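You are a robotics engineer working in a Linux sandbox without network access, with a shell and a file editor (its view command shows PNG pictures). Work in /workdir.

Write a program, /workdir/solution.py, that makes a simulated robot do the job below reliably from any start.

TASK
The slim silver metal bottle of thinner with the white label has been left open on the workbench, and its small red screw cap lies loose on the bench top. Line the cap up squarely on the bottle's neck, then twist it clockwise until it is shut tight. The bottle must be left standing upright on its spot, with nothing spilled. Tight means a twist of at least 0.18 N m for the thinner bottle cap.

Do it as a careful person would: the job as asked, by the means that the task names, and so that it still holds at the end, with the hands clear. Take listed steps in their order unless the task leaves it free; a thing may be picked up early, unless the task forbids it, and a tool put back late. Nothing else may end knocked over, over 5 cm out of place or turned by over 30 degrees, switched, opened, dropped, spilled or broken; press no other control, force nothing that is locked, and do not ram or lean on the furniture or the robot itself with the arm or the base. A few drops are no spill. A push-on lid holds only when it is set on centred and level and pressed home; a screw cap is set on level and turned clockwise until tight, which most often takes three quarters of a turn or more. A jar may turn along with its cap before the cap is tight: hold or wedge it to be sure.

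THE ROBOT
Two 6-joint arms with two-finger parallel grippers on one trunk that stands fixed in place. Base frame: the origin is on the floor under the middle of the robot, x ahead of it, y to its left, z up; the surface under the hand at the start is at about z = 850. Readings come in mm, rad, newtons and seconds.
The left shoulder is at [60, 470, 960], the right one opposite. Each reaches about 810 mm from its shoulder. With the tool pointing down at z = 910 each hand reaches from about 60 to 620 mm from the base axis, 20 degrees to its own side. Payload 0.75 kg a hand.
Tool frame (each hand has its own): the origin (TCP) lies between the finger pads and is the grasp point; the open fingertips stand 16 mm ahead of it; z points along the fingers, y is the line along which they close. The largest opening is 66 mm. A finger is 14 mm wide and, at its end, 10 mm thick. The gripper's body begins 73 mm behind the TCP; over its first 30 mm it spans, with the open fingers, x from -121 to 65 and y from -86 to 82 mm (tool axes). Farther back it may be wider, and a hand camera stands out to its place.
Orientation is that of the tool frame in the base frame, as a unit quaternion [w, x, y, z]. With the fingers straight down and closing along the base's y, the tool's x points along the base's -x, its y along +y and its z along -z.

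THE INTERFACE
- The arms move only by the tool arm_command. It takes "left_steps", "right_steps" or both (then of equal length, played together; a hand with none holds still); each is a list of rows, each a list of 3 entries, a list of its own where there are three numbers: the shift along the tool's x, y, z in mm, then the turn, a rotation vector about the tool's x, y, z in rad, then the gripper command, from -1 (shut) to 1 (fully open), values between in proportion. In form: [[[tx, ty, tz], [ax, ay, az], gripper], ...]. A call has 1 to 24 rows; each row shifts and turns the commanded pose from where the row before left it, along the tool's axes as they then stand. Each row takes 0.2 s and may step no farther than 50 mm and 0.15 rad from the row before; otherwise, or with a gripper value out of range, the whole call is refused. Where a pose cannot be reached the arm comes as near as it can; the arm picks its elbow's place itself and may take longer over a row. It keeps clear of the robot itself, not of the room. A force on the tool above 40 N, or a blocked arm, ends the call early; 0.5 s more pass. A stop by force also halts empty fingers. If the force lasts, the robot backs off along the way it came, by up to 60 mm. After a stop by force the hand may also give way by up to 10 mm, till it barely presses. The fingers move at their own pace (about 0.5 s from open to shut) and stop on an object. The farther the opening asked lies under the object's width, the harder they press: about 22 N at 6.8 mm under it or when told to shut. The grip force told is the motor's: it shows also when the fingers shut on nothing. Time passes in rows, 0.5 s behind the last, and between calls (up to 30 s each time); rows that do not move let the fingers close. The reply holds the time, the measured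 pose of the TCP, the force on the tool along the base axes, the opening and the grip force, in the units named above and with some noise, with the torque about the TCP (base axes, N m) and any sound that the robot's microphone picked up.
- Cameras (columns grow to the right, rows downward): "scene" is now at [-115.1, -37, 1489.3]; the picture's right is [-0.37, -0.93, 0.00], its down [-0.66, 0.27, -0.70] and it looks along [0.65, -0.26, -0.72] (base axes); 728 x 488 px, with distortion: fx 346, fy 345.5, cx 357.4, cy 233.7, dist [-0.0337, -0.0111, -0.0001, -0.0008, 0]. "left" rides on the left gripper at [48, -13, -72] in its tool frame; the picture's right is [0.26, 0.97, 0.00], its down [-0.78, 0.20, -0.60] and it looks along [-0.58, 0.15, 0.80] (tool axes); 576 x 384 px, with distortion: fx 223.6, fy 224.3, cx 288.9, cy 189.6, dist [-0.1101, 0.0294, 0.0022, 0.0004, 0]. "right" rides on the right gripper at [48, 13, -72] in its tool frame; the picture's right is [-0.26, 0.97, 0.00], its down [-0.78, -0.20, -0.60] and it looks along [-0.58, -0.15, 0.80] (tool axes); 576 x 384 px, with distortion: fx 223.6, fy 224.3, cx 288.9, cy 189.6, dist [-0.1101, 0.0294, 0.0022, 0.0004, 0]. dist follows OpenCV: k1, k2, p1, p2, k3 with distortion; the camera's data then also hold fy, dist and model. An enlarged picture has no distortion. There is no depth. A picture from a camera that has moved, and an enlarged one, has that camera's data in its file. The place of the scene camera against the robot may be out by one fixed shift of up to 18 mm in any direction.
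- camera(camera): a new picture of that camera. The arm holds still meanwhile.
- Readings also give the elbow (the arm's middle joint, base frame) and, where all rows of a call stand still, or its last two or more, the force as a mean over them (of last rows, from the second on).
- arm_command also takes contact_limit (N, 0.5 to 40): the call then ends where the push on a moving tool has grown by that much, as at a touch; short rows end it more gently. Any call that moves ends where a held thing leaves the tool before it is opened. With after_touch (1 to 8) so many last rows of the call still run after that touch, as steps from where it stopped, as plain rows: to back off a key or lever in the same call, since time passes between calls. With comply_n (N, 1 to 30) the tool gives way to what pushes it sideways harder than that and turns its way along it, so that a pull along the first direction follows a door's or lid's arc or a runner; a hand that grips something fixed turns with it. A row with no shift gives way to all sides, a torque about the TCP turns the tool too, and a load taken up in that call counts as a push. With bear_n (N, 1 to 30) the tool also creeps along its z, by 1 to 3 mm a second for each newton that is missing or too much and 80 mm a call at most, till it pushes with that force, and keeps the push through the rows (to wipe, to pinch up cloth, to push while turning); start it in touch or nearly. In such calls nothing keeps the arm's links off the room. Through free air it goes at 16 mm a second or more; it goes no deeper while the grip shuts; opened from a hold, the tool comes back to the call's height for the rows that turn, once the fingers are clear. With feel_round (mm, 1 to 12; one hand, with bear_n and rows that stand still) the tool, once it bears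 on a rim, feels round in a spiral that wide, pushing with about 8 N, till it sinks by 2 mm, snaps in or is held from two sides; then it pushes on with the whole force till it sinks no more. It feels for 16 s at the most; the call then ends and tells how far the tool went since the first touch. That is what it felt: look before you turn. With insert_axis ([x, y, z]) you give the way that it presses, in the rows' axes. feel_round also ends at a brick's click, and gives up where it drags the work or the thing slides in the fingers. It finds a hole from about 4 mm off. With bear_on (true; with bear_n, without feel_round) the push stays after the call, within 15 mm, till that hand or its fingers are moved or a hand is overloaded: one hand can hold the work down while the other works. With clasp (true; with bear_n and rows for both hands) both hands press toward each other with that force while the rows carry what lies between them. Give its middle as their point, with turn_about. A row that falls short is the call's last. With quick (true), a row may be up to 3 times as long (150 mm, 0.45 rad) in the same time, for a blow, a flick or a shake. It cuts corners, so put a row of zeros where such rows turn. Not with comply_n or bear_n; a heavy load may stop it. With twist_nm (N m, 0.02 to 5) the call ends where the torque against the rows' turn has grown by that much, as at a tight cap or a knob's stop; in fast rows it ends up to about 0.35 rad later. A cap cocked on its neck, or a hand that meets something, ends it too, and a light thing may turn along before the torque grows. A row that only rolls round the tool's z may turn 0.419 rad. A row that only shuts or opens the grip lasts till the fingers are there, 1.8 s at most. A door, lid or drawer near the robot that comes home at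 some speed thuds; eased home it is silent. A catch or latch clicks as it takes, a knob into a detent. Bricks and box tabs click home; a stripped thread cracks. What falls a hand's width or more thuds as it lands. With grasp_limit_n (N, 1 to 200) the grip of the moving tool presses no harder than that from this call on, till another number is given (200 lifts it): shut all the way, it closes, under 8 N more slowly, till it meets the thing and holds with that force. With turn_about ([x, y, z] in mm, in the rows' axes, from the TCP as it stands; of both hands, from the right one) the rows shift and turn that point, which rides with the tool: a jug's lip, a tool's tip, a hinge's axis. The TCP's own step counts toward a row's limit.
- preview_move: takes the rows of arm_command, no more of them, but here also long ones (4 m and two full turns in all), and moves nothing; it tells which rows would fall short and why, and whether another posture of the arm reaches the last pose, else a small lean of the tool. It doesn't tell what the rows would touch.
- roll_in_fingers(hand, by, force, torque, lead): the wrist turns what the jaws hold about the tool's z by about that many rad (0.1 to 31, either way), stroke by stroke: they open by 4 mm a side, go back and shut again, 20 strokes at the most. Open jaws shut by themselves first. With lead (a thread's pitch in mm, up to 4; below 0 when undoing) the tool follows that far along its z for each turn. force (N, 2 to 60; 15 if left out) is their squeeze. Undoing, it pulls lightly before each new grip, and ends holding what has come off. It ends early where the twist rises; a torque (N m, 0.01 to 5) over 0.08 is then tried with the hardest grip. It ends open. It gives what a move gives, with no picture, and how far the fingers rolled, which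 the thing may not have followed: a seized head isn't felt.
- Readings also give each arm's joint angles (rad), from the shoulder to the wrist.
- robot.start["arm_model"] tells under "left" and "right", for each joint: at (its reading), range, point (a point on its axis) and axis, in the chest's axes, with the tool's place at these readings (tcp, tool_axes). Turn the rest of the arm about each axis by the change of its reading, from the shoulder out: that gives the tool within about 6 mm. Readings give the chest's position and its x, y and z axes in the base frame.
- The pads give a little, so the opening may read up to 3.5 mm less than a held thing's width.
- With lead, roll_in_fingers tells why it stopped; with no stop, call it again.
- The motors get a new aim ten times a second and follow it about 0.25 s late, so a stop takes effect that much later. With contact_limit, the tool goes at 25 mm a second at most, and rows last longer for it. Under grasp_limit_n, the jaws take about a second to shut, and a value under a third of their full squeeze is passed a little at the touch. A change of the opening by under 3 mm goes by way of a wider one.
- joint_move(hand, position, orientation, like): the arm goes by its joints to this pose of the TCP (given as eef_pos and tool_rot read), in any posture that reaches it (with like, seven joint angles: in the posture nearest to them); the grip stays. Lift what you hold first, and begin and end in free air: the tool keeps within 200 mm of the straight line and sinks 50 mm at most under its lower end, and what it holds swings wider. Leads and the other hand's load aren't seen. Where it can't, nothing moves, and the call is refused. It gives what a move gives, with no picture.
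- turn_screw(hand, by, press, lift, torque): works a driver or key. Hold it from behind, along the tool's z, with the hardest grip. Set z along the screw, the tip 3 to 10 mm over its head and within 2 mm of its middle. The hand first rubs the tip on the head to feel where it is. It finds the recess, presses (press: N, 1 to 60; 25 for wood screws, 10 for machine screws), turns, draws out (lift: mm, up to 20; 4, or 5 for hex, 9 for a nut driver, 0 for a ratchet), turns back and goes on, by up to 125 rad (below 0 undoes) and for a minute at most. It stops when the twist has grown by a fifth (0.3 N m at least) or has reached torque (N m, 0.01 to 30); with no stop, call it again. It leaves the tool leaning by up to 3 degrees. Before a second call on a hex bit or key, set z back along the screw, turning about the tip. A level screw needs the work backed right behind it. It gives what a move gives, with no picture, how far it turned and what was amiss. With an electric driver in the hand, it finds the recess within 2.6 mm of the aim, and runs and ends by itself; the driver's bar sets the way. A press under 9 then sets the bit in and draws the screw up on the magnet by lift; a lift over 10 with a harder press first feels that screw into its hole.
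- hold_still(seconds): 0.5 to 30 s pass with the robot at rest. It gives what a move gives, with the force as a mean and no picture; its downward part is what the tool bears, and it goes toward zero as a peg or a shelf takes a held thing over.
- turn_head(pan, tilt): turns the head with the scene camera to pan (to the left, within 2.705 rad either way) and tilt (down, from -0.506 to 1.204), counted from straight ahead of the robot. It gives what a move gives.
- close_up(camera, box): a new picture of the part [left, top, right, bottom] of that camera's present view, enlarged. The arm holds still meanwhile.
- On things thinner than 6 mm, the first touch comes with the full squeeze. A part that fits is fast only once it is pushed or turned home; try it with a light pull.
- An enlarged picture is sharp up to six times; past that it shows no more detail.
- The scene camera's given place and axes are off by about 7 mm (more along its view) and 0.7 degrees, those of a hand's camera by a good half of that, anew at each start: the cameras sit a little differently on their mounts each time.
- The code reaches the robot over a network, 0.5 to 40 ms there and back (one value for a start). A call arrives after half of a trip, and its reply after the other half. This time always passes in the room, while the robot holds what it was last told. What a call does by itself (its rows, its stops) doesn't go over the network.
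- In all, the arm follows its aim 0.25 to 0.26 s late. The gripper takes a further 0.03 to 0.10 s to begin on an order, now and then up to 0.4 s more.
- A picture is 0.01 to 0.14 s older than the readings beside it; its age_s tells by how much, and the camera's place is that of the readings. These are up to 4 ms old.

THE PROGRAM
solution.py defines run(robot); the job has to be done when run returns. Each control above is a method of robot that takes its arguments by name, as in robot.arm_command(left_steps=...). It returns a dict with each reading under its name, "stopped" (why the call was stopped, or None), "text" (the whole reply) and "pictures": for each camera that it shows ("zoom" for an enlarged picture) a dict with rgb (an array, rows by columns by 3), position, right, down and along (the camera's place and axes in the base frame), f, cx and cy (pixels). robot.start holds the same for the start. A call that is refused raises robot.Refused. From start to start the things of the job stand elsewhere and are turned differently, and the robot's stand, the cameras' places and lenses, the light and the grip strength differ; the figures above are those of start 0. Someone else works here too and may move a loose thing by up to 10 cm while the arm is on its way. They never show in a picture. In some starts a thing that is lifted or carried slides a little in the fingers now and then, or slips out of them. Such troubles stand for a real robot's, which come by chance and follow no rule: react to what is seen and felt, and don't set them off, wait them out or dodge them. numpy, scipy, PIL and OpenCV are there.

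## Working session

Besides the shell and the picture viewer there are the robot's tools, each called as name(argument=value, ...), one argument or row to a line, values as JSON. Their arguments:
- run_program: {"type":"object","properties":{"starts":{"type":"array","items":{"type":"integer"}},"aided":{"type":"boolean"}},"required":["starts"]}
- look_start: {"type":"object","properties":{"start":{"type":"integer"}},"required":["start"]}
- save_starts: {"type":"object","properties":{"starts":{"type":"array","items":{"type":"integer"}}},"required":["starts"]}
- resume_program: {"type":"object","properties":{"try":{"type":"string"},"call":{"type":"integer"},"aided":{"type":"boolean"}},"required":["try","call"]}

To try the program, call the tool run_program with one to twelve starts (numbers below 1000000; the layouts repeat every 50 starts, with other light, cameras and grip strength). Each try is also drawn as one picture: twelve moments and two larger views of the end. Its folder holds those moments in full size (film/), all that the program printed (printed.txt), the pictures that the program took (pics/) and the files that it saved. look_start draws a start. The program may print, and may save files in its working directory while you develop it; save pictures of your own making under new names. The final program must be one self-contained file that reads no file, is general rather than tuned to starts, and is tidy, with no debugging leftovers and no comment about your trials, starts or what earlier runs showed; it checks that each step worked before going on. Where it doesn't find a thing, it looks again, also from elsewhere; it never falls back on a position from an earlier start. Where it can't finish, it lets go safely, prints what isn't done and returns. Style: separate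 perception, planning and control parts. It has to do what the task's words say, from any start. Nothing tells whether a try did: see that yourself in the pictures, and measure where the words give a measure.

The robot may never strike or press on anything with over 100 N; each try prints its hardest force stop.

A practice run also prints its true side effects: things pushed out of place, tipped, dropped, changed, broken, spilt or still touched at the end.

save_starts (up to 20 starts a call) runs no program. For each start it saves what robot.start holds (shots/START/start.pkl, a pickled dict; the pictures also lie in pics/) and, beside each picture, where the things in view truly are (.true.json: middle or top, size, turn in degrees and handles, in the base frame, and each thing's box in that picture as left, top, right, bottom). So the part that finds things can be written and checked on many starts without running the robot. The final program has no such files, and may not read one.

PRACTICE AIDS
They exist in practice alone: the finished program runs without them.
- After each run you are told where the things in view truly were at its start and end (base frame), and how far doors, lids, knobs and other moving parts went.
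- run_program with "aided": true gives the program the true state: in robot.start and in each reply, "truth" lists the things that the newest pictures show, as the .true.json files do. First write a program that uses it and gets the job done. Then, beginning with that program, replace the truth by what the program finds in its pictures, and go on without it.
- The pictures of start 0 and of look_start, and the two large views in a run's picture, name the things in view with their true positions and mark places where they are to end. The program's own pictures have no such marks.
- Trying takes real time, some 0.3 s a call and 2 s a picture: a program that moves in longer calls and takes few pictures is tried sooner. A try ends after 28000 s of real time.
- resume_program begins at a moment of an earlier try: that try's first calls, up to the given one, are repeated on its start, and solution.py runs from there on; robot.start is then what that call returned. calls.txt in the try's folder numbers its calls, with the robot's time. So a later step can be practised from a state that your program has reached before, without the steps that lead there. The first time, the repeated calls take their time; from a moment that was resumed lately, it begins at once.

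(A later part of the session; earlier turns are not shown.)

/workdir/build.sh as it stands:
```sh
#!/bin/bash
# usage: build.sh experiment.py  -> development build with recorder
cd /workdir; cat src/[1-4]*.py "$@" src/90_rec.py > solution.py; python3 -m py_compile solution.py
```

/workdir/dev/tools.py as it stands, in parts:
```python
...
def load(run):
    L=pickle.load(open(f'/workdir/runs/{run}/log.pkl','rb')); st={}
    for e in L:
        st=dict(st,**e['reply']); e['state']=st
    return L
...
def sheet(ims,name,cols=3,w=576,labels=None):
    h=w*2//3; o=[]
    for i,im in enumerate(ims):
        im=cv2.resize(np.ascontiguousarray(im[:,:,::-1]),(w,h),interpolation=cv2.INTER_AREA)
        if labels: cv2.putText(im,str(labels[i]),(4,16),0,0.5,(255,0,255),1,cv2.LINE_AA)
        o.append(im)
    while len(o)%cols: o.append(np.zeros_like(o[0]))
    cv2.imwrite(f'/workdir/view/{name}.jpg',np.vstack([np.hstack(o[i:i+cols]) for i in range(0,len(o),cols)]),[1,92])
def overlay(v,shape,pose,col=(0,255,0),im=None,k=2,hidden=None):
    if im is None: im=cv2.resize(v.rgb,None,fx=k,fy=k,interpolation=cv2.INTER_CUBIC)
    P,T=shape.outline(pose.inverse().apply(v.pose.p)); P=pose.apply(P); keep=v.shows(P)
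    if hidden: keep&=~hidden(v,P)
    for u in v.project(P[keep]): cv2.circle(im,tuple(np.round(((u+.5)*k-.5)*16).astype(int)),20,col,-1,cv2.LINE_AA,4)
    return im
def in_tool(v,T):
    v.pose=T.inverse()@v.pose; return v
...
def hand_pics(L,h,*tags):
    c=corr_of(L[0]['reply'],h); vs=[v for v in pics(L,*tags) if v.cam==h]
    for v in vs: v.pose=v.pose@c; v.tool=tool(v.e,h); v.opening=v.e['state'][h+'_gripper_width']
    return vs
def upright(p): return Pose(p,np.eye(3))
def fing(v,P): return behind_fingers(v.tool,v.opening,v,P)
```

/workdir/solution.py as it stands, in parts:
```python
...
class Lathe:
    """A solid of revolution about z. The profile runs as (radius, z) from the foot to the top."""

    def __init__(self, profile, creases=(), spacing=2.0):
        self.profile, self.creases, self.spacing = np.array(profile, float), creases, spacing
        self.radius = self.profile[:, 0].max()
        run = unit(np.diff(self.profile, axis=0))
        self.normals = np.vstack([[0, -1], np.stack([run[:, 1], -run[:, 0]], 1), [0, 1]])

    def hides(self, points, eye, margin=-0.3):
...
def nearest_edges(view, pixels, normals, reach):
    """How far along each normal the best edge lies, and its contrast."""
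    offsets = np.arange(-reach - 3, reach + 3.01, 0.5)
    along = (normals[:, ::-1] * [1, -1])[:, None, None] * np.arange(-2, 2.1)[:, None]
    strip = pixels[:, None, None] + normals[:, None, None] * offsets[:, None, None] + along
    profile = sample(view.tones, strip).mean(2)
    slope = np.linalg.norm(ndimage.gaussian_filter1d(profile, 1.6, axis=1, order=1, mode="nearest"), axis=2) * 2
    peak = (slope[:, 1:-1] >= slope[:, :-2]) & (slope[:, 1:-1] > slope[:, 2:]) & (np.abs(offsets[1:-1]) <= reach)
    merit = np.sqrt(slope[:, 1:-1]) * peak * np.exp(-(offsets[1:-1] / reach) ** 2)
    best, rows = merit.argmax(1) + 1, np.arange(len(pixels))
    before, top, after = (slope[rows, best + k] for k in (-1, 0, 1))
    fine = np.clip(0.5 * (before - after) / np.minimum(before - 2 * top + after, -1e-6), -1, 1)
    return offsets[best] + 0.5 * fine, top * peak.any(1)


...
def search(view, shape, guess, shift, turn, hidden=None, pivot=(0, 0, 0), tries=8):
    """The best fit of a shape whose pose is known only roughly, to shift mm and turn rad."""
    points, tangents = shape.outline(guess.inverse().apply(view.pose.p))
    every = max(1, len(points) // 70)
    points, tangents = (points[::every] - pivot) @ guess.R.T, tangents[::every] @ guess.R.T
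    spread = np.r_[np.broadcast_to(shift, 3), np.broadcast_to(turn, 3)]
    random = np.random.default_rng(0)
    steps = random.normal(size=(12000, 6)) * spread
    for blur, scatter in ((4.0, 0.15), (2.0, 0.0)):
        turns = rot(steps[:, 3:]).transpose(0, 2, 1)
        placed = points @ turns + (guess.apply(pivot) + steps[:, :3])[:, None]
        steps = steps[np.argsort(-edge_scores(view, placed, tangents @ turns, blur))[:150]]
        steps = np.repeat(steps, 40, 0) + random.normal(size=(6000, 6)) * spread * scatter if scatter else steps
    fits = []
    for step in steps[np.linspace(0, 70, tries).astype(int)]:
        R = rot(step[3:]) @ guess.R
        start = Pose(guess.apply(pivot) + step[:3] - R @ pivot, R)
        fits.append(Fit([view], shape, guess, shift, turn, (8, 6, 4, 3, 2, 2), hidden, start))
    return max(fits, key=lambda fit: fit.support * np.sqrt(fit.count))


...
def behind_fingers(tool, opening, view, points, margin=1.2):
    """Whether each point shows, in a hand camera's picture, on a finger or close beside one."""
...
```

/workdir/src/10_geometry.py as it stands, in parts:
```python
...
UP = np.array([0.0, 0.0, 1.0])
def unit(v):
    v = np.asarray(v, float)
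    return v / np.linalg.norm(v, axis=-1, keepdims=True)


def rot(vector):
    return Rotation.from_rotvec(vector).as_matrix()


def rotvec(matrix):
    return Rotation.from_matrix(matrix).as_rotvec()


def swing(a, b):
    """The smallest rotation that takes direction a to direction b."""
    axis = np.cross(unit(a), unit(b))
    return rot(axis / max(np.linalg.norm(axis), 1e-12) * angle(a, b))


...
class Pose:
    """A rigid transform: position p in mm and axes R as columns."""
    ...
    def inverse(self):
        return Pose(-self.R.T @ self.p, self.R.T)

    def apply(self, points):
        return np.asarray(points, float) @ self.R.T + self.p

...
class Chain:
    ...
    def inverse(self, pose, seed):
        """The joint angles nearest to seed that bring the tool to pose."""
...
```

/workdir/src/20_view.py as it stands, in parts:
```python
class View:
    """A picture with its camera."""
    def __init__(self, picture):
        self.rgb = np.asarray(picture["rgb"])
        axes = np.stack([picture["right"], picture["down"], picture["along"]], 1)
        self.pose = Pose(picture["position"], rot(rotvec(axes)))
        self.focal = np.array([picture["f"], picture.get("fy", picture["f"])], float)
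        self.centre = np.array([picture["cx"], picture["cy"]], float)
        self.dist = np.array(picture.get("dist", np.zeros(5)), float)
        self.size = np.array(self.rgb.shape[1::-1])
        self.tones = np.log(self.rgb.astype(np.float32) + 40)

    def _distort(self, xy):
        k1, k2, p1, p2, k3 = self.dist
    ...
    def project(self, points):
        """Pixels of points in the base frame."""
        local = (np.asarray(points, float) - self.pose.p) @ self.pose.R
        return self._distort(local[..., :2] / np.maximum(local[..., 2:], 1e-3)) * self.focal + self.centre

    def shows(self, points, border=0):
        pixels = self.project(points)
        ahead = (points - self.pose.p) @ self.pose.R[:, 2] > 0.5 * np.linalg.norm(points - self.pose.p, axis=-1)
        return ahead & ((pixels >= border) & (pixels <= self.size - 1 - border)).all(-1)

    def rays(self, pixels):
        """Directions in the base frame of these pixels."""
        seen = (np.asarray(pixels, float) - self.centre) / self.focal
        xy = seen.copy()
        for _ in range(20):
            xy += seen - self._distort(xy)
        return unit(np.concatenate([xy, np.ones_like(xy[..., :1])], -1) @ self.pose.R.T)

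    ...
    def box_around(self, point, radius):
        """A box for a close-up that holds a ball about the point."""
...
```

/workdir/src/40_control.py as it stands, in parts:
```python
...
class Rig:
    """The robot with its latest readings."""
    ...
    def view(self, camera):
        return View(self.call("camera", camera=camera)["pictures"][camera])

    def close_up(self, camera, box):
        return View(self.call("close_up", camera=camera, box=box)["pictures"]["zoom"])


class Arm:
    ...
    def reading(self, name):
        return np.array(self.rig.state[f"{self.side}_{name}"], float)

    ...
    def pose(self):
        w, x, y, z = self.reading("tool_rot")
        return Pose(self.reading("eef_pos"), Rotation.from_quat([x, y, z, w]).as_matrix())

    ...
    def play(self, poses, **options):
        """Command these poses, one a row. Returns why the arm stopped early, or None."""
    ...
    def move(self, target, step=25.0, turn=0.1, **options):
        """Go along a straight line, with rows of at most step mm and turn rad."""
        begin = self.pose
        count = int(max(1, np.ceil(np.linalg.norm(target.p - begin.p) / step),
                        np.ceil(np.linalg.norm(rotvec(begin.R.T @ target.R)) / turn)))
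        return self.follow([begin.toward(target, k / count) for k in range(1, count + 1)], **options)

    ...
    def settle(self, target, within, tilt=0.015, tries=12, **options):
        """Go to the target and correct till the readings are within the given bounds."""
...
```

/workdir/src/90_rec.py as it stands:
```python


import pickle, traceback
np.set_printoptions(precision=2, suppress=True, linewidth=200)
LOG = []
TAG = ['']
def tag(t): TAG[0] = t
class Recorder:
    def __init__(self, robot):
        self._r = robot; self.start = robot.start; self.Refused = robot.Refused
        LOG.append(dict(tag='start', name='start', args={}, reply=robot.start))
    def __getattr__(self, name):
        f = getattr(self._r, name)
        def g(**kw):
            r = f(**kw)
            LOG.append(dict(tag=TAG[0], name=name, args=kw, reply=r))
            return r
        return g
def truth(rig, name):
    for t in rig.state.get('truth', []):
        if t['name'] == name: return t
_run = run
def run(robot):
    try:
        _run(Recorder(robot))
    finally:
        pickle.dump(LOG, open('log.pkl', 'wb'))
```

View /workdir/view/a.jpg

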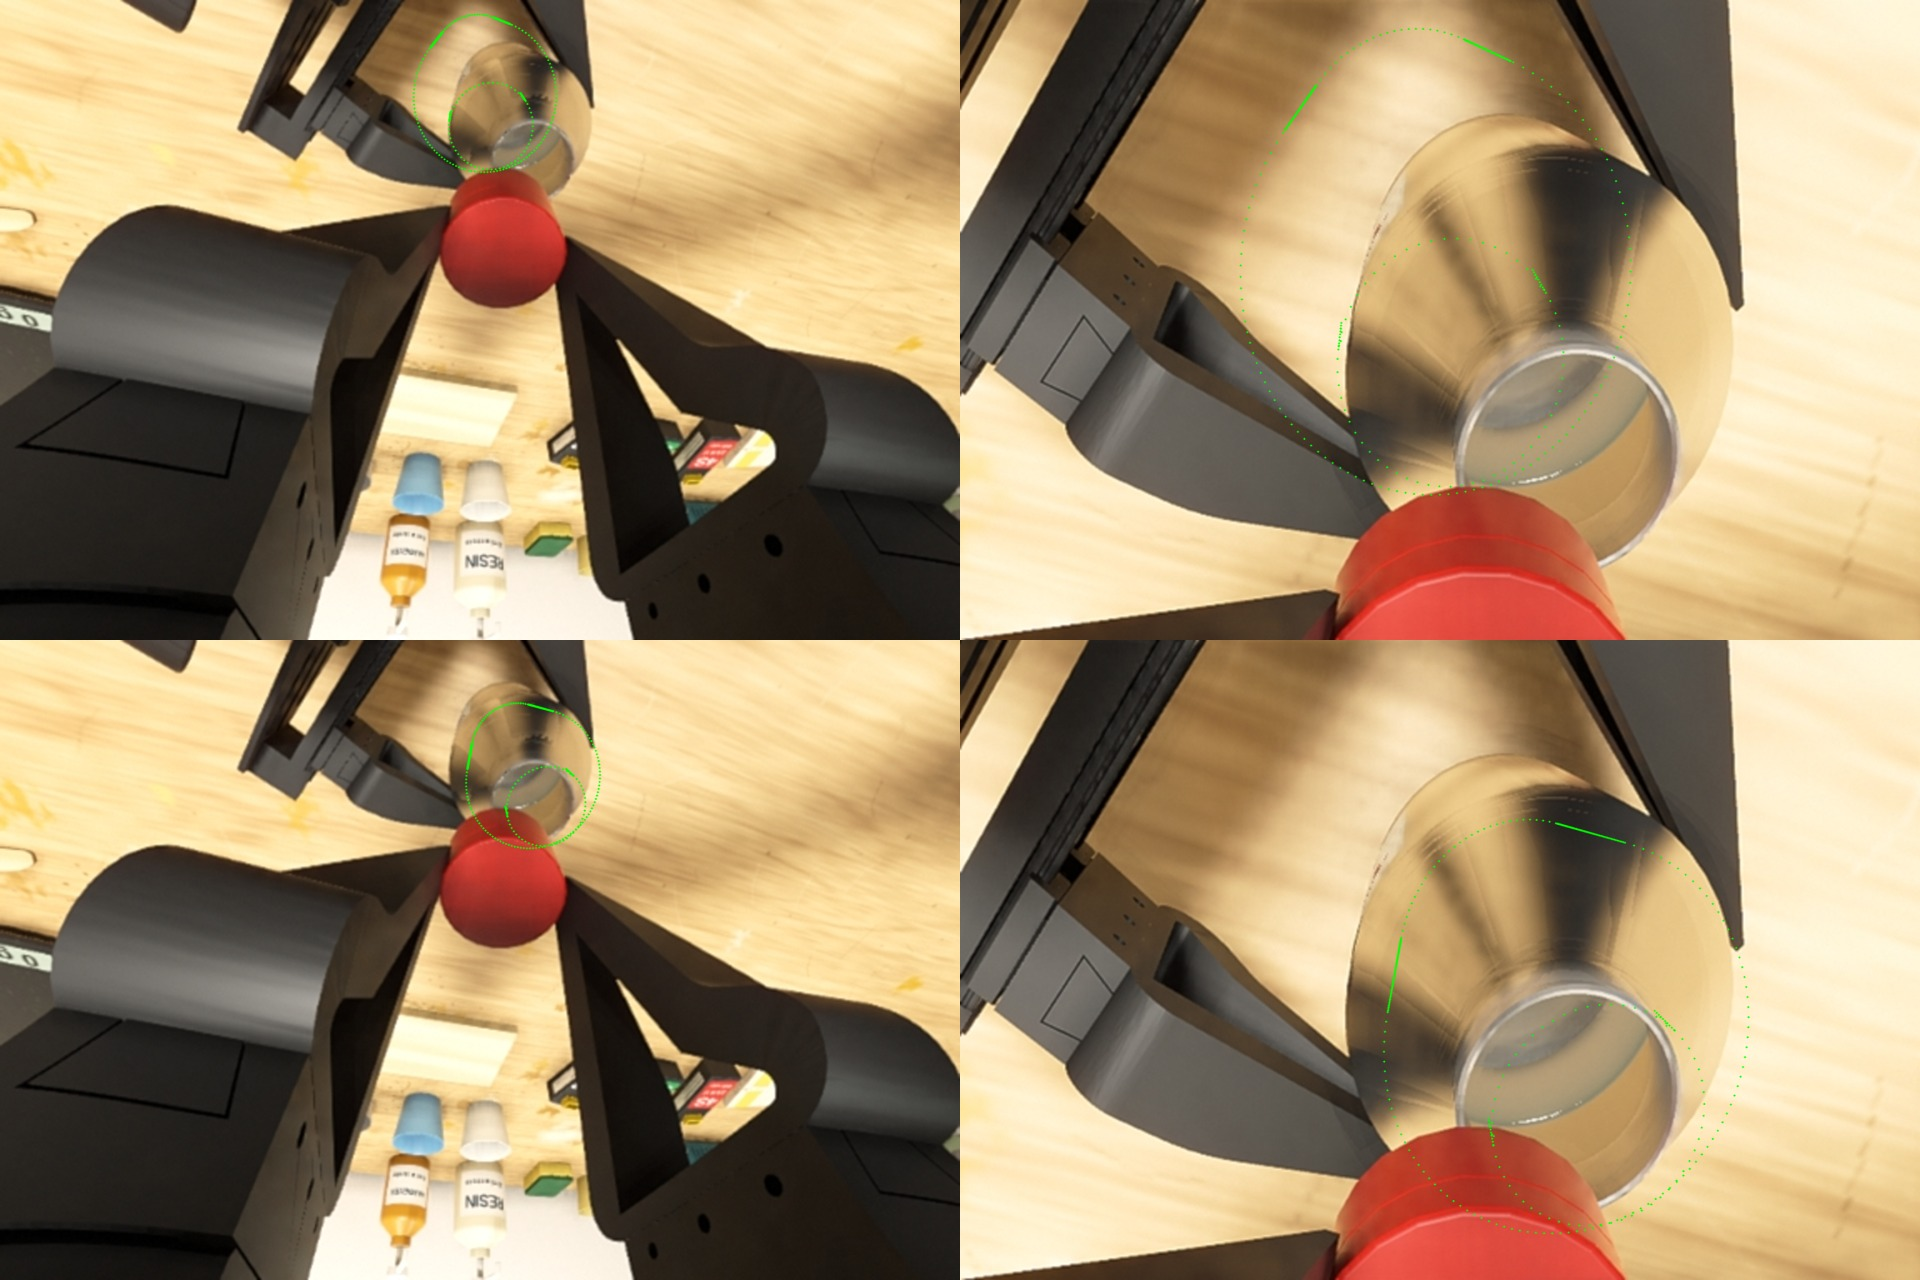

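```bash
cd /workdir; python3 - <<'E'
import re
s=open('src/20_view.py').read()
s=s.replace('''        self.tones = np.log(self.rgb.astype(np.float32) + 40)
''','''        self.tones = np.log(self.rgb.astype(np.float32) + 40)
        self.free = np.ones(self.rgb.shape[:2], np.float32)
''')
s=s.replace('''    def rays(self, pixels):''','''    def block(self, points):
        """Leave out the part of the picture that a convex body with these corners covers."""
        hull = cv2.convexHull(np.clip(self.project(points), -9000, 9000).round().astype(np.int32))
        cv2.fillConvexPoly(self.free, hull, 0.0)

    def rays(self, pixels):''')
open('src/20_view.py','w').write(s)
E
cat > src/25_fit.py <<'E'


class Lathe:
    """A solid of revolution about z. The profile runs as (radius, z) from the foot to the top."""

    def __init__(self, profile, creases=(), spacing=2.0):
        self.profile, self.creases, self.spacing = np.array(profile, float), creases, spacing
        self.radius = self.profile[:, 0].max()
        run = unit(np.diff(self.profile, axis=0))
        self.normals = np.vstack([[0, -1], np.stack([run[:, 1], -run[:, 0]], 1), [0, 1]])

    def hides(self, points, eye):
        """Whether the solid lies between the eye and each point."""
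        r, z = self.profile.T
        samples = points[:, None] + unit(eye - points)[:, None] * np.arange(1.0, np.ptp(z) + self.radius, 1.5)[:, None]
        inside = np.hypot(samples[..., 0], samples[..., 1]) < np.interp(samples[..., 2], z, r) - 0.3
        return (inside & (samples[..., 2] > z[0] + 0.3) & (samples[..., 2] < z[-1] - 0.3)).any(1)

    def outline(self, eye):
        """The edges that show from the eye, as points and the steps between them."""
        away, bearing = max(np.hypot(eye[0], eye[1]), 1e-6), np.arctan2(eye[1], eye[0])
        parts = []
        for k, (r, z) in enumerate(self.profile):
            points, steps = circle(r, z, self.spacing)
            below, above = [nr * (points[:, :2] @ eye[:2] / r - r) + nz * (eye[2] - z) > 0
                            for nr, nz in self.normals[k:k + 2]]
            keep = (below | above) if k in self.creases else (below != above)
            parts.append((points[keep], steps[keep]))
        for (r0, z0), (r1, z1), (nr, nz) in zip(self.profile, self.profile[1:], self.normals[1:]):
            cosine = (nr * r0 + nz * (z0 - eye[2])) / (nr * away)
            for phi in bearing + np.arccos(cosine) * np.array([-1, 1]) if abs(cosine) < 1 else ():
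                ends = [[r * np.cos(phi), r * np.sin(phi), z] for r, z in ((r0, z0), (r1, z1))]
                parts.append(line(*ends, self.spacing))
        points, steps = map(np.vstack, zip(*parts))
        shown = ~self.hides(points, eye)
        return points[shown], steps[shown]


class Wires:
    """Edges that show from anywhere."""

    def __init__(self, parts):
        self.edges = tuple(map(np.vstack, zip(*parts)))

    def outline(self, eye):
        return self.edges


class Group:
    """Shapes that belong together."""

    def __init__(self, *shapes):
        self.shapes = shapes

    def outline(self, eye):
        return tuple(map(np.vstack, zip(*(shape.outline(eye) for shape in self.shapes))))


def circle(radius, z, spacing):
    phi = np.linspace(0, 2 * np.pi, int(2 * np.pi * radius / spacing), endpoint=False)
    outward = np.stack([np.cos(phi), np.sin(phi), 0 * phi], 1)
    return radius * outward + z * UP, np.cross(UP, outward) * spacing


def line(a, b, spacing):
    way = np.subtract(b, a)
    count = max(1, int(np.linalg.norm(way) / spacing))
    return a + (np.arange(count)[:, None] + 0.5) / count * way, np.tile(way / count, (count, 1))


def sample(image, pixels):
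    grid = pixels.reshape(len(pixels), -1, 2).astype(np.float32)
    values = cv2.remap(image, grid, None, cv2.INTER_LINEAR, borderMode=cv2.BORDER_REPLICATE)
    return values.reshape(pixels.shape[:-1] + (-1,))


def drawn(view, points, steps):
    """Pixels, normals and lengths in the picture of edge points. What cannot be seen has no length."""
    pixels = view.project(points)
    along = (view.project(points + 0.05 * steps) - pixels) / 0.05 + 1e-9
    seen = view.shows(points, 3) & (sample(view.free, pixels)[..., 0] > 0.99)
    return pixels, unit(along)[..., ::-1] * [1, -1], np.linalg.norm(along, axis=-1) * seen


def edge_field(view, blur):
    """Each pixel's edge direction, as a doubled angle; its length falls toward 0 where there is no edge."""
    smooth = cv2.GaussianBlur(view.tones, (0, 0), 1.0)
    gx, gy = (cv2.Sobel(smooth, cv2.CV_32F, *order) / 8 for order in ((1, 0), (0, 1)))
    xx, xy, yy = (gx * gx).sum(2), (gx * gy).sum(2), (gy * gy).sum(2)
    field = np.stack([xx - yy, 2 * xy], -1) * (view.free / (xx + yy + 0.02 ** 2))[..., None]
    return cv2.GaussianBlur(field, (0, 0), blur)


def agreement(field, pixels, normals):
    """How well the picture's edges run along the given ones, from -1 to 1."""
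    nx, ny = normals[..., 0], normals[..., 1]
    return (sample(field, pixels) * np.stack([nx * nx - ny * ny, 2 * nx * ny], -1)).sum(-1)


def nearest_edges(view, pixels, normals, reach):
    """How far along each normal the best edge lies, and its contrast."""
    offsets = np.arange(-reach - 3, reach + 3.01, 0.5)
    along = (normals[:, ::-1] * [1, -1])[:, None, None] * np.arange(-2, 2.1)[:, None]
    strip = pixels[:, None, None] + normals[:, None, None] * offsets[:, None, None] + along
    profile = sample(view.tones, strip).mean(2)
    slope = np.linalg.norm(ndimage.gaussian_filter1d(profile, 1.6, axis=1, order=1, mode="nearest"), axis=2) * 2
    peak = (slope[:, 1:-1] >= slope[:, :-2]) & (slope[:, 1:-1] > slope[:, 2:]) & (np.abs(offsets[1:-1]) <= reach)
    merit = np.sqrt(slope[:, 1:-1]) * peak * np.exp(-(offsets[1:-1] / reach) ** 2)
    best, rows = merit.argmax(1) + 1, np.arange(len(pixels))
    before, top, after = (slope[rows, best + k] for k in (-1, 0, 1))
    fine = np.clip(0.5 * (before - after) / np.minimum(before - 2 * top + after, -1e-6), -1, 1)
    return offsets[best] + 0.5 * fine, top * peak.any(1)


class Fit:
    """A shape's pose, fitted to the edges of a picture, from a guess that is good to shift mm and turn rad.

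    support tells how well the outline agrees with the picture: about 0 by chance, 1 at best.
    """

    def __init__(self, view, shape, guess, shift, turn, reaches=(12, 8, 5, 3, 2, 2), start=None):
        self.view, self.shape, self.pose = view, shape, start or guess
        self.support = self.length = 0.0
        prior = 1.0 / np.r_[np.broadcast_to(shift, 3), np.broadcast_to(turn, 3)] ** 2
        for reach in reaches:
            points, pixels, normals, lengths = self._outline()
            if len(points) < 12:
                return
            slope = ((view.project(points[:, None] + 0.05 * np.eye(3)) - pixels[:, None]) * normals[:, None]).sum(2) / 0.05
            J = np.hstack([slope, np.cross(points - self.pose.p, slope)])
            offset, contrast = nearest_edges(view, pixels, normals, reach)
            drift = np.r_[self.pose.p - guess.p, rotvec(self.pose.R @ guess.R.T)]
            trust, step = np.minimum(lengths / 3, 1) * contrast ** 2 / (contrast ** 2 + 0.02 ** 2), np.zeros(6)
            for scale in np.array([1.0, 0.6, 0.4, 0.3, 0.3]) * reach:
                weight = trust / (1 + ((offset - J @ step) / scale) ** 2) ** 2 / (1 + scale ** 2)
                step = np.linalg.solve(J.T @ (J * weight[:, None]) + np.diag(prior),
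                                       J.T @ (weight * offset) - prior * drift)
            self.pose = Pose(self.pose.p + step[:3], rot(step[3:]) @ self.pose.R)
        points, pixels, normals, lengths = self._outline()
        if len(points) >= 12:
            self.length = lengths.sum()
            self.support = float(agreement(view.field(0.6), pixels, normals) @ lengths / self.length)

    def _outline(self):
        points, steps = self.shape.outline(self.pose.inverse().apply(self.view.pose.p))
        points = self.pose.apply(points)
        pixels, normals, lengths = drawn(self.view, points, steps @ self.pose.R.T)
        return [values[lengths > 0] for values in (points, pixels, normals, lengths)]


def search(view, shape, guess, shift, turn, tries=6):
    """The best fit of a shape whose pose is known only roughly, to shift mm and turn rad."""
    points, steps = shape.outline(guess.inverse().apply(view.pose.p))
    points, steps = points @ guess.R.T, steps @ guess.R.T
    lengths = np.linalg.norm(view.project(guess.p + points + steps) - view.project(guess.p + points), axis=1)
    even = np.searchsorted(np.cumsum(lengths), np.linspace(0, lengths.sum(), 82)[1:-1])
    points, steps = points[even], steps[even]
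    spread = np.r_[np.broadcast_to(shift, 3), np.broadcast_to(turn, 3)]
    random = np.random.default_rng(0)
    moves = random.normal(size=(10000, 6)) * spread
    for blur, keep, scatter in ((4.0, 150, 0.2), (2.5, 60, 0.07), (1.5, 60, 0.0)):
        turns = rot(moves[:, 3:]).transpose(0, 2, 1)
        pixels, normals, lengths = drawn(view, points @ turns + (guess.p + moves[:, :3])[:, None], steps @ turns)
        scores = (agreement(view.field(blur), pixels, normals) * (lengths > 0)).mean(1)
        moves = moves[np.argsort(-scores)[:keep]]
        if scatter:
            moves = np.repeat(moves, 25, 0) + random.normal(size=(25 * keep, 6)) * spread * scatter
    starts = [Pose(guess.p + move[:3], rot(move[3:]) @ guess.R) for move in moves[::60 // tries]]
    fits = [Fit(view, shape, guess, shift, turn, (6, 4, 3, 2, 2), start) for start in starts]
    return max(fits, key=lambda fit: fit.support * np.sqrt(fit.length))
E
python3 - <<'E'
s=open('/workdir/src/25_fit.py').read()
a=s.index('def edge_field'); b=s.index('def agreement')
s=s[:a]+s[b:]
open('/workdir/src/25_fit.py','w').write(s)
s=open('/workdir/src/20_view.py').read()
s=s.replace('''        self.free = np.ones(self.rgb.shape[:2], np.float32)
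''','''        self.free = np.ones(self.rgb.shape[:2], np.float32)
        self._fields = {}

    def field(self, blur):
        """Each pixel's edge direction, as a doubled angle; its length falls toward 0 where there is no edge."""
        if blur not in self._fields:
            smooth = cv2.GaussianBlur(self.tones, (0, 0), 1.0)
            gx, gy = (cv2.Sobel(smooth, cv2.CV_32F, *order) / 8 for order in ((1, 0), (0, 1)))
            xx, xy, yy = (gx * gx).sum(2), (gx * gy).sum(2), (gy * gy).sum(2)
            field = np.stack([xx - yy, 2 * xy], -1) / (xx + yy + 0.02 ** 2)[..., None]
            self._fields[blur] = cv2.GaussianBlur(field, (0, 0), blur)
        return self._fields[blur]
''')
open('/workdir/src/20_view.py','w').write(s)
E
cat > src/30_models.py <<'E'


BENCH_Z = 850.0
FULL_OPENING = 66.0
TIP_Z = 16.0
BOTTLE_HEIGHT = 140.0
CAP_HEIGHT = 12.0

# The bottle's origin is the middle of its mouth, the cap's the middle of its top.
BOTTLE = Lathe([(28.4, -140), (30, -138.4), (30, -40), (14.1, -15), (14.1, 0)], spacing=1.0)
MOUTH = Wires([circle(13.0, 0.0, 0.6)])
OPEN_BOTTLE = Group(BOTTLE, MOUTH)
LYING_CAP = Lathe([(16.45, -CAP_HEIGHT), (16.45, -1), (15.5, 0)], spacing=0.6)
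LIFTED_CAP = Lathe([(16.45, -22), (16.45, -1), (15.5, 0)], spacing=0.6)


def finger_edges(opening):
    """The edges of both fingertips that a hand's camera sees against the background, in the tool frame."""
    parts = []
    for side in (-1, 1):
        near, far = (np.array([x, side * opening / 2, TIP_Z]) for x in (8.5, -1.1))
        back = near + [0, side * 1.74, 0]
        far_way, back_way = np.array([-0.345, side * 0.091, -1]), np.array([0.203, side * 0.425, -1])
        parts += [line(near + 0.12 * (far - near), near + 0.88 * (far - near), 0.7),
                  line(far + far_way, far + 28 * far_way, 0.7), line(back + back_way, back + 22 * back_way, 0.7)]
    return Wires(parts)


def finger_hull(opening, side, margin=1.0):
    """Corners of a convex body that holds one finger, in the tool frame."""
    return np.array([[x, side * (opening / 2 + out), TIP_Z - back] for back in (-margin, 15, 35, 55)
                     for x in (-1.1 - 0.345 * back - margin, 8.5 + 0.203 * back + margin)
                     for out in (0.091 * back - margin, 1.74 + 0.425 * back + margin)])


def cap_hull(margin=1.0):
    """Corners of a convex body that holds the lifted cap."""
    return np.vstack([circle(LIFTED_CAP.radius + margin, z, 3.0)[0] for z in (margin, LIFTED_CAP.profile[0, 1] - margin)])
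E
cat > src/35_eye.py <<'E'


class Eye:
    """A hand's camera, whose place on the hand is measured against the fingertips."""

    def __init__(self, arm):
        self.arm, self.correction = arm, Pose(np.zeros(3), np.eye(3))

    def calibrate(self, view):
        tool = self.arm.pose
        fit = search(view, finger_edges(self.arm.opening), tool, 3.5, 0.005)
        self.correction = view.pose.inverse() @ tool @ fit.pose.inverse() @ view.pose
        return fit.support

    def look(self):
        self.whole = self._corrected(self.arm.rig.view(self.arm.side))
        return self.whole

    def zoom(self, point, radius):
        return self._corrected(self.arm.rig.close_up(self.arm.side, self.whole.box_around(point, radius)))

    def _corrected(self, view):
        view.pose = view.pose @ self.correction
        for side in (-1, 1):
            view.block(self.arm.pose.apply(finger_hull(self.arm.opening, side)))
        return view
E
python3 - <<'E'
s=open('/workdir/dev/tools.py').read()
a=s.index('def overlay'); b=s.index('def in_tool')
s=s[:a]+'''def overlay(v,shape,pose,col=(0,255,0),im=None,k=2):
    if im is None: im=cv2.resize((v.rgb*(0.75+0.25*v.free[...,None])).astype(np.uint8),None,fx=k,fy=k,interpolation=cv2.INTER_CUBIC)
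    P,T=shape.outline(pose.inverse().apply(v.pose.p)); px,n,l=drawn(v,pose.apply(P),T@pose.R.T)
    for u in px[l>0]: cv2.circle(im,tuple(np.round(((u+.5)*k-.5)*16).astype(int)),20,col,-1,cv2.LINE_AA,4)
    return im
'''+s[b:]
s=s.replace("v.opening=v.e['state'][h+'_gripper_width']\n","v.opening=v.e['state'][h+'_gripper_width']; [v.block(v.tool.apply(finger_hull(v.opening,s))) for s in (-1,1)]\n")
s=s.replace("def fing(v,P): return behind_fingers(v.tool,v.opening,v,P)\n","def fs(f): return 'sup %.2f len %d p %s tilt %s'%(f.support,f.length,f.pose.p,np.degrees(f.pose.R[:2,2]))\n")
open('/workdir/dev/tools.py','w').write(s)
E
cat > /tmp/b.py <<'E'
exec(open('dev/tools.py').read())
import time
L=load('011_start3')
ims=[]
v=hand_pics(L,'left','l_held')[1]
for h in (18,20,21,22,23,24):
    sh=Lathe([(16.45,-h),(16.45,-1),(15.5,0)],spacing=.6)
    g=v.tool@Pose([1,0.4,5.7],np.diag([-1,1,-1.]))
    f=Fit(v,sh,g,2,0.03,(20,12,8,5,3,2,2)); r=v.tool.inverse()@f.pose; print(h,fs(f),r.p,r.R[:,2])
    if h==22: ims.append(overlay(v,sh,f.pose,k=3)); held=r
vs=hand_pics(L,'left','neck','neck_zoom')
for v in vs[:4]:
    v.block((v.tool@held).apply(cap_hull()))
    t=time.process_time()
    f=search(v,MOUTH,upright([334,77,990]),10,0.01); print('mouth',fs(f))
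    g=search(v,OPEN_BOTTLE,f.pose,1,0.04); print('  body',fs(g),time.process_time()-t)
    h=search(v,OPEN_BOTTLE,upright([334,77,990]),10,0.04); print('  direct',fs(h))
    ims.append(overlay(v,OPEN_BOTTLE,g.pose,k=3))
sheet([ims[i] for i in (0,1,2,4)],'a',2,960)
E
python3 /tmp/b.py
```

```text
18 sup 0.80 len 507 p [ 275.69  260.81 1051.54] tilt [-1.3   2.89] [3.52 0.26 1.83] [ 0.02  0.04 -1.  ]
20 sup 0.82 len 502 p [ 276.61  260.89 1050.5 ] tilt [-0.56  1.97] [2.6  0.35 2.88] [ 0.    0.02 -1.  ]
21 sup 0.84 len 502 p [ 277.08  260.9  1049.95] tilt [-0.22  1.32] [2.14 0.36 3.43] [-0.    0.01 -1.  ]
22 sup 0.87 len 495 p [ 277.57  260.89 1049.38] tilt [0.13 0.51] [1.65 0.36 4.01] [-0.01 -0.01 -1.  ]
23 sup 0.91 len 495 p [ 278.02  260.86 1048.82] tilt [ 0.31 -0.32] [1.21 0.33 4.57] [-0.01 -0.02 -1.  ]
24 sup 0.94 len 496 p [ 278.63  260.92 1048.17] tilt [ 0.93 -0.75] [0.6  0.4  5.22] [-0.02 -0.03 -1.  ]
mouth sup 0.73 len 104 p [330.47  68.82 997.49] tilt [-0.01 -0.02]
  body sup 0.59 len 392 p [331.72  68.45 997.05] tilt [2.77 1.19] 3.127651554
  direct sup 0.70 len 378 p [332.33  70.27 991.54] tilt [3.19 1.86]
mouth sup 0.81 len 287 p [331.11  70.84 993.29] tilt [-0.02 -0.02]
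  body sup 0.80 len 1090 p [331.78  71.02 991.1 ] tilt [3.17 1.43] 3.1820455439999993
  direct sup 0.81 len 1090 p [331.8   71.05 990.91] tilt [3.19 1.44]
mouth sup 0.84 len 89 p [333.51  69.94 993.5 ] tilt [-0.01 -0.01]
  body sup 0.77 len 349 p [333.45  69.87 992.78] tilt [3.12 1.63] 2.7992705880000006
  direct sup 0.78 len 347 p [333.56  70.39 990.77] tilt [3.27 1.79]
mouth sup 0.88 len 230 p [332.98  73.33 986.49] tilt [-0.01  0.02]
  body sup 0.82 len 849 p [333.33  71.11 990.79] tilt [3.2  1.68] 3.027724741
  direct sup 0.83 len 849 p [333.28  70.87 991.47] tilt [3.14 1.61]
```

View /workdir/view/a.jpg

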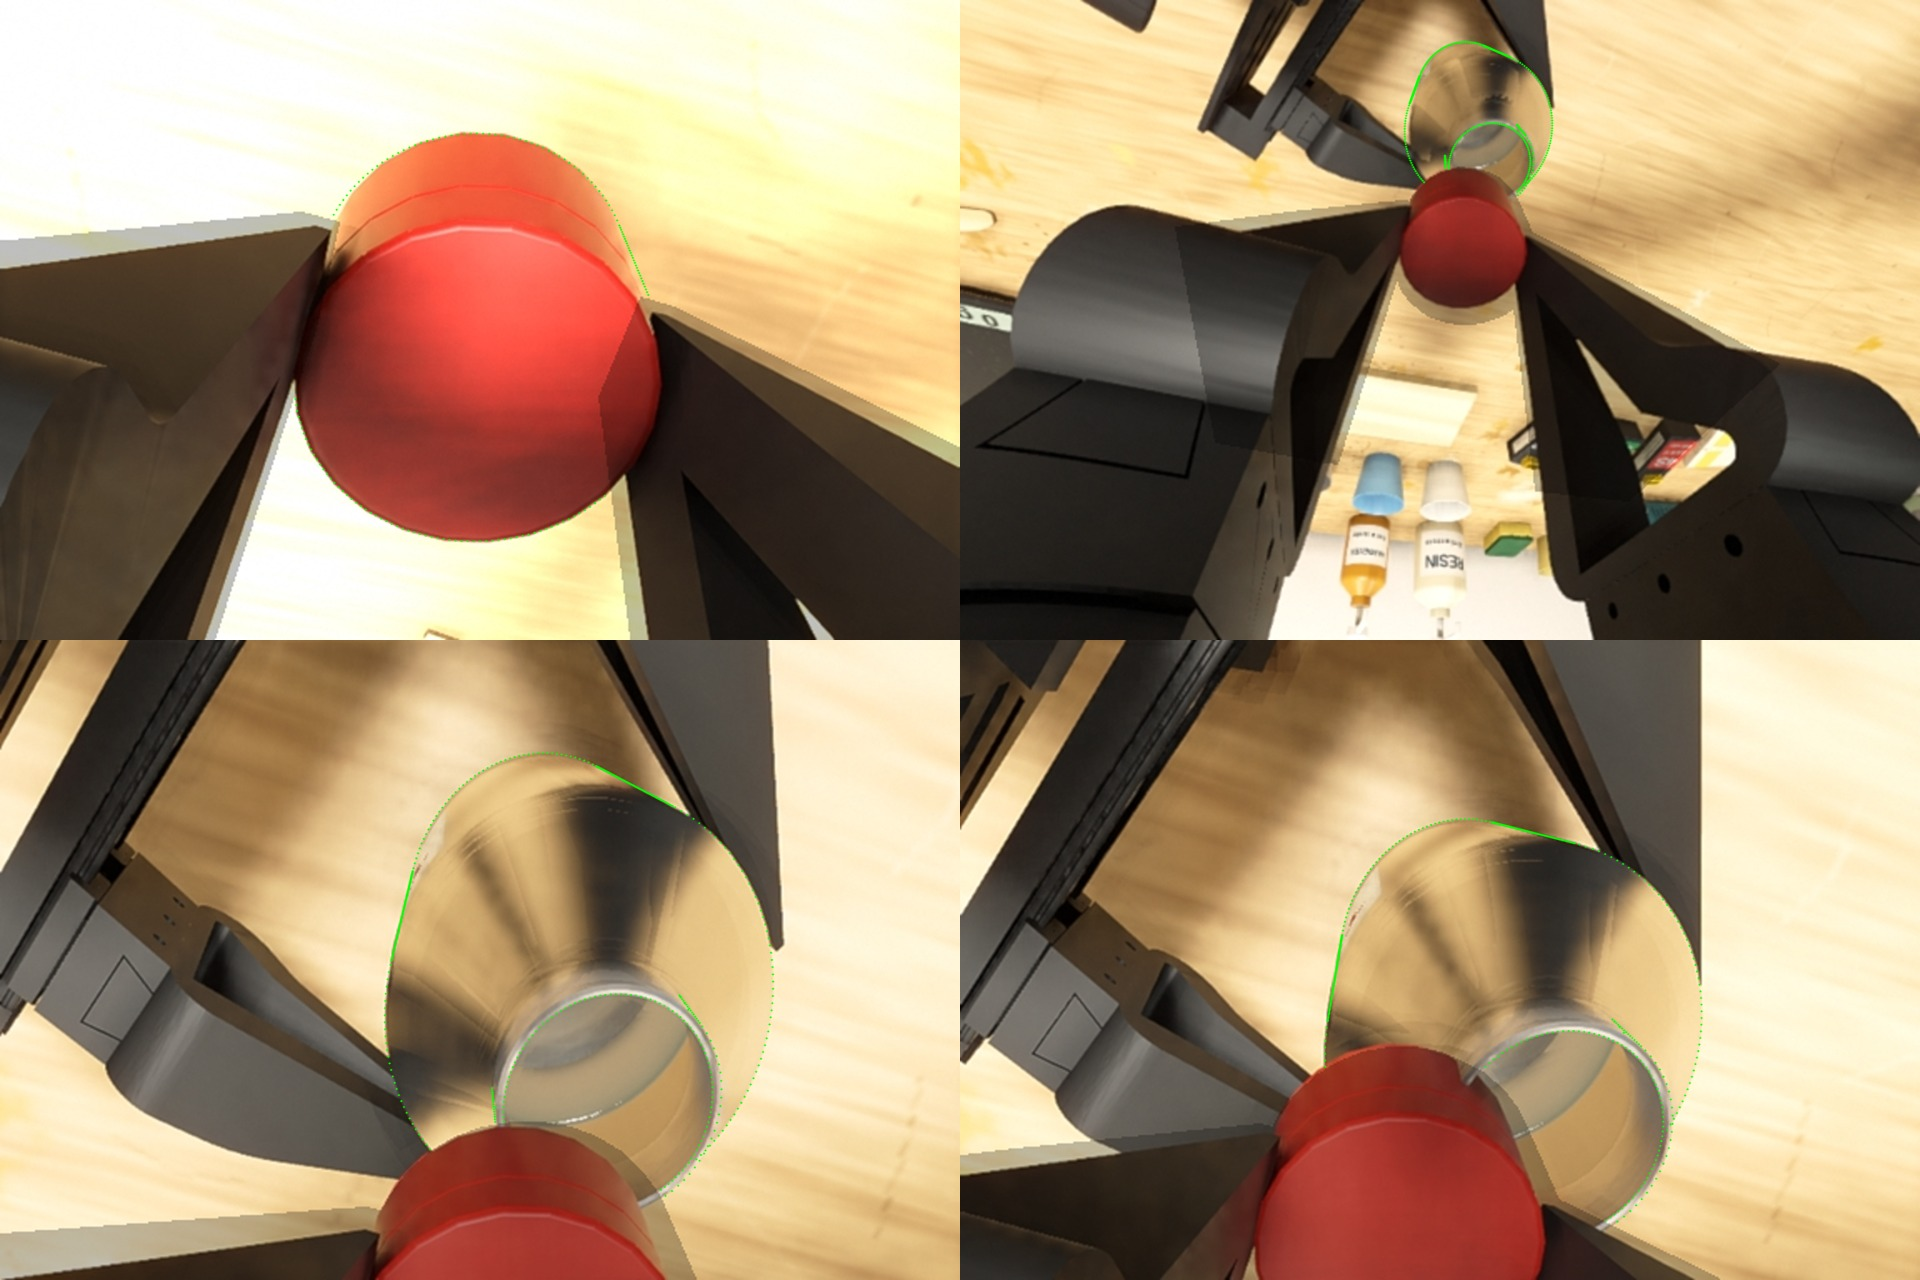

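```bash
cd /workdir; cat runs/011_start3/calls.txt | sed -n 55,96p | cut -c1-150; cat > dev/common.py <<'E'


def downward(yaw, up=UP): return swing(UP,up)@rot(UP*yaw)@np.diag([-1.,1,-1])
def upright(p): return Pose(p,np.eye(3))
def st(a,T,*w,**k):
    n=len(LOG); ok=a.settle(T,*w,**k); m=T.inverse()@a.pose; print(' settle',a.side,ok,len(LOG)-n,m.p,np.round(1000*rotvec(m.R)))
def show(name,f,arm):
    r=arm.pose.inverse()@f.pose
    print(name,'sup %.2f len %d'%(f.support,f.length),'p',f.pose.p,'tilt',np.degrees(f.pose.R[:2,2]),'in tool',r.p,np.degrees(r.R[:2,2]))
def tru(rig,cam='scene'):
    rig.view(cam)
    for t in rig.state.get('truth',[]):
        if 'thinner' in t['name']: print('   truth',{k:v for k,v in t.items() if k not in('box','size')})
def restore(robot,run,n):
    """Rig as it stood after call n of an earlier run (following its chain of resumes)."""
    Lg=pickle.load(open(f'/workdir/runs/{run}/log.pkl','rb'))[:n+1]
    live=robot.start; robot.start=Lg[0]['reply']; rig=Rig(robot)
    for a in (rig.left,rig.right):
        a.eye=Eye(a); a.eye.calibrate(View(robot.start['pictures'][a.side]))
    for e in Lg[1:]:
        rig.state.update(e['reply'])
        for a in (rig.left,rig.right):
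            if e['name']=='joint_move' and e['args']['hand']==a.side:
                w,x,y,z=e['args']['orientation']; a.aim=Pose(e['args']['position'],Rotation.from_quat([x,y,z,w]).as_matrix())
            elif a.side+'_steps' in e['args']:
                for p,w,g in e['args'][a.side+'_steps']: a.aim=a.aim@Pose(p,rot(w)); a.grip=g
            else: continue
            if e['reply']['stopped']: a.aim=a.pose
    LOG[:]=Lg
    return rig
def line_of(a): 
    s=a.rig.state; return 't %.1f p %s roll %.3f F %s T %s w %.1f g %.1f %s'%(s['t'],a.pose.p,a.reading('joint angles')[6],a.reading('ft_force'),a.reading('wrist_torque'),a.opening,a.reading('grip_force'),notes(s))
def notes(s): return ' | '.join(l for l in s['text'].split('\n') if not l.startswith(('t:','left_','right_','chest','head','left joints','right joints')))
E
python3 - <<'E'
import pickle
L=pickle.load(open('/workdir/runs/011_start3/log.pkl','rb'))
print([(i,e['tag'],e['name']) for i,e in enumerate(L)][55:75])
E
```

```text
55 54.9 s camera
56 55.7 s arm_command
57 56.4 s arm_command
58 57.2 s arm_command
59 57.2 s camera
60 58.1 s arm_command
61 59.8 s arm_command
62 59.8 s camera
63 59.9 s camera
64 63.5 s arm_command
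65 64.3 s arm_command
66 65.1 s arm_command
67 65.8 s arm_command
68 66.6 s arm_command
69 67.3 s arm_command
70 67.4 s camera
71 69.0 s close_up
72 69.2 s camera
73 70.2 s arm_command
74 70.9 s arm_command
75 71.7 s arm_command
76 72.5 s arm_command
77 73.3 s arm_command
78 73.3 s camera
79 73.4 s close_up
80 73.6 s camera
81 74.5 s arm_command
82 75.3 s arm_command
83 76.0 s arm_command
84 76.1 s camera
85 76.2 s close_up
86 76.4 s camera
87 77.2 s arm_command
88 77.9 s arm_command
89 78.7 s arm_command
90 79.4 s arm_command
91 80.2 s arm_command
92 80.9 s arm_command
93 81.6 s arm_command
94 82.5 s arm_command
[(55, 'r_look', 'camera'), (56, 'mv', 'arm_command'), (57, 'mv', 'arm_command'), (58, 'mv', 'arm_command'), (59, 'r_look', 'camera'), (60, 'grip', 'arm_command'), (61, 'grip', 'arm_command'), (62, 'r_held', 'camera'), (63, 'r_held', 'camera'), (64, 'mv', 'arm_command'), (65, 'mv', 'arm_command'), (66, 'mv', 'arm_command'), (67, 'mv', 'arm_command'), (68, 'mv', 'arm_command'), (69, 'mv', 'arm_command'), (70, 'neck', 'camera'), (71, 'neck_zoom', 'close_up'), (72, 'neck_zoom', 'camera'), (73, 'mv', 'arm_command'), (74, 'mv', 'arm_command')]
```

```bash
cd /workdir; sed -i 's/(16.45, -22)/(16.45, -25)/' src/30_models.py; cat > dev/exp5.py <<'E'


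FLIP=np.diag([-1.,1,-1])
def see(L,held,neck,first=False):
    tag('neck'); v=L.eye.look()
    c=L.pose@held
    tag('neck_zoom'); z=L.eye.zoom((c.apply([0,0,-10])+neck.apply([0,0,-15]))/2,50)
    g=Fit(z,LIFTED_CAP,c,2,0.03,(16,12,8,5,3,2,2)); show('cap',g,L); z.block(g.pose.apply(cap_hull()))
    f=search(z,OPEN_BOTTLE,neck,10,0.04) if first else Fit(z,OPEN_BOTTLE,neck,2,0.02); show('neck',f,L)
    r=f.pose.inverse()@g.pose; print('   cap in neck',r.p,np.degrees(r.R[:2,2]))
    return L.pose.inverse()@g.pose,f.pose
def above(neck,held,h,side=0,yaw=0):
    Rr=downward(yaw,neck.R[:,2])
    Rr=swing(Rr@held.R[:,2],neck.R[:,2])@Rr
    return Pose(neck.apply([0,0,CAP_HEIGHT+h])+Rr@([-side,0,0]-held.p),Rr)
def run(robot):
    rig=restore(robot,'011_start3',69); L,R=rig.left,rig.right
    held=Pose([0.5,0.4,6],FLIP); neck=upright([334,77,990.])
    held,neck=see(L,held,neck,True); tru(rig)
    for h,side in ((20,25),(8,0)):
        tag('mv'); st(L,above(neck,held,h,side),(0.6,0.6,1.5),step=15)
        held,neck2=see(L,held,neck); tru(rig)
        if side: neck=neck2
    tag('scene_neck'); rig.close_up('scene',rig.view('scene').box_around(neck.p,50))
    tag('r_neck'); R.eye.look()
    for h in (4,2,0,-2,-4):
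        tag('lower'); L.move(above(neck,held,h),step=3,learn=False); print(h,line_of(L))
    held,neck2=see(L,held,neck); tru(rig)
    tag('scene_neck'); rig.close_up('scene',rig.view('scene').box_around(neck.p,50))
    print('calls',len(LOG)-1)
    for k in range(10):
        tag('twist'); L.play([L.aim@Pose([0,0,0],rot([0,0,0.1*i])) for i in (1,2)],twist_nm=0.3); print(line_of(L))
        if k%3==2: tru(rig)
    held,neck2=see(L,held,neck); tru(rig)
E
./build.sh dev/common.py dev/exp5.py
```

```text
(no output)
```

resume_program(
  try="011_start3",
  call=69,
  aided=true,
)

```text
start 3: the program ran to its end; ended at 98 s after 51 calls; force stops 0; side effects: thinner bottle was pushed out of place; thinner bottle is still touched; thinner bottle/cap is still touched; picture: runs/012_start3/film.png
truly, at the start (base frame, mm): thinner bottle middle [334.0, -126.0, 920.0], turned 17.0 degrees; thinner bottle cap middle [300.0, 70.0, 856.0], turned -90.0 degrees; blue servo middle [525.0, 215.0, 863.0], turned -55.0 degrees; plywood wing rib middle [516.0, -349.0, 851.0], turned -82.0 degrees; plywood panel middle [655.0, 80.0, 856.0], turned -90.0 degrees; bench scale tare button middle [598.0, -379.0, 869.0], slid to -0.0 (shut 0.0, open 2.0)
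truly, at the end (base frame, mm): thinner bottle middle [334.0, 67.0, 920.0], turned 34.0 degrees; thinner bottle cap middle [333.0, 67.0, 998.0], turned 57.0 degrees; blue servo middle [525.0, 215.0, 863.0], turned -55.0 degrees; plywood panel middle [655.0, 80.0, 856.0], turned -90.0 degrees; white flight pack middle [650.0, 274.0, 869.0], turned -104.0 degrees; spruce block middle [655.0, -120.0, 859.0], turned -90.0 degrees; plywood wing rib middle [525.0, 388.0, 851.0], turned -102.0 degrees; green flight pack middle [675.0, 362.0, 869.0], turned -94.0 degrees
truly, parts that move: bench scale tare button slides from 0 (shut) to 2 (open) mm: -0 at the start, -0 to -0 on the way, -0 at the end; blue servo's arm turns from -90 (shut) to 90 (open) degrees: -0 at the start, -0 to -0 on the way, -0 at the end
h {'name': 'thinner bottle', 'centre': [334.0, 67.0, 920.0], 'yaw': 34.0, 'tilt': 0, 'foot_top_z': [850.0, 990.0]}
   truth {'name': 'thinner bottle cap', 'centre': [334.0, 67.0, 999.0], 'yaw': 171.0, 'tilt': 0, 'foot_top_z': [993.0, 1005.0]}
calls 104
t 89.1 p [ 334.1   70.1 1016.4] roll 0.768 F [ 11.5 -13.7  18.8] T [0.37 0.28 0.06] w 31.5 g 32.0 
t 90.1 p [ 334.    70.  1016.3] roll 0.569 F [  8.7 -11.1  17.4] T [0.26 0.22 0.05] w 31.5 g 31.9 
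t 91.0 p [ 333.9   69.8 1016.1] roll 0.363 F [ 5.2 -6.8 15.2] T [0.12 0.34 0.06] w 31.5 g 32.4 
   truth {'name': 'thinner bottle', 'centre': [334.0, 67.0, 920.0], 'yaw': 34.0, 'tilt': 0, 'foot_top_z': [850.0, 990.0]}
   truth {'name': 'thinner bottle cap', 'centre': [334.0, 67.0, 999.0], 'yaw': 137.0, 'tilt': 1, 'foot_top_z': [993.0, 1005.0]}
t 92.0 p [ 333.8   69.7 1016.1] roll 0.162 F [ 3.3 -3.1 11.8] T [-0.13  0.25  0.05] w 31.5 g 32.1 
t 93.0 p [ 333.6   69.6 1015.9] roll -0.033 F [-1.1  1.4  7.4] T [-0.47  0.06  0.1 ] w 31.5 g 31.8 
t 94.0 p [ 333.4   69.5 1015.7] roll -0.234 F [-1.2  1.4  8.4] T [-0.44  0.15  0.1 ] w 31.5 g 32.3 
   truth {'name': 'thinner bottle', 'centre': [334.0, 67.0, 920.0], 'yaw': 34.0, 'tilt': 0, 'foot_top_z': [850.0, 990.0]}
   truth {'name': 'thinner bottle cap', 'centre': [334.0, 67.0, 999.0], 'yaw': 103.0, 'tilt': 1, 'foot_top_z': [992.0, 1005.0]}
t 95.1 p [ 333.1   69.5 1015.6] roll -0.435 F [-0.4  1.2  8.3] T [-0.39  0.18  0.08] w 31.5 g 32.2 
t 96.0 p [ 333.1   69.4 1015.6] roll -0.634 F [ 6.7 -7.4 17.7] T [0.25 0.61 0.06] w 31.5 g 31.6 
t 97.0 p [ 332.7   69.6 1015.5] roll -0.833 F [ 3.7 -5.4 14.6] T [0.15 0.59 0.06] w 31.5 g 32.5 
   truth {'name': 'thinner bottle', 'centre': [334.0, 67.0, 920.0], 'yaw': 34.0, 'tilt': 0, 'foot_top_z': [850.0, 991.0]}
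   truth {'name': 'thinner bottle cap', 'centre': [333.0, 67.0, 998.0], 'yaw': 69.0, 'tilt': 1, 'foot_top_z': [992.0, 1004.0]}
t 98.0 p [ 332.7   69.6 1015.4] roll -1.031 F [ 4.  -4.9 13.3] T [0.15 0.54 0.03] w 31.5 g 31.8 
cap sup 0.89 len 318 p [ 333.7    69.07 1005.2 ] tilt [ 1.42 -0.43] in tool [ 0.32  1.22 10.18] [-2.08  0.95]
neck sup 0.91 len 377 p [333.52  69.6  991.04] tilt [1.99 0.81] in tool [ 1.29  0.97 24.32] [-0.71  0.98]
   cap in neck [-0.31 -0.73 14.15] [-0.58 -1.24]
   truth {'name': 'thinner bottle', 'centre': [334.0, 67.0, 920.0], 'yaw': 34.0, 'tilt': 0, 'foot_top_z': [850.0, 991.0]}
   truth {'name': 'thinner bottle cap', 'centre': [333.0, 67.0, 998.0], 'yaw': 57.0, 'tilt': 1, 'foot_top_z': [992.0, 1004.0]}
```

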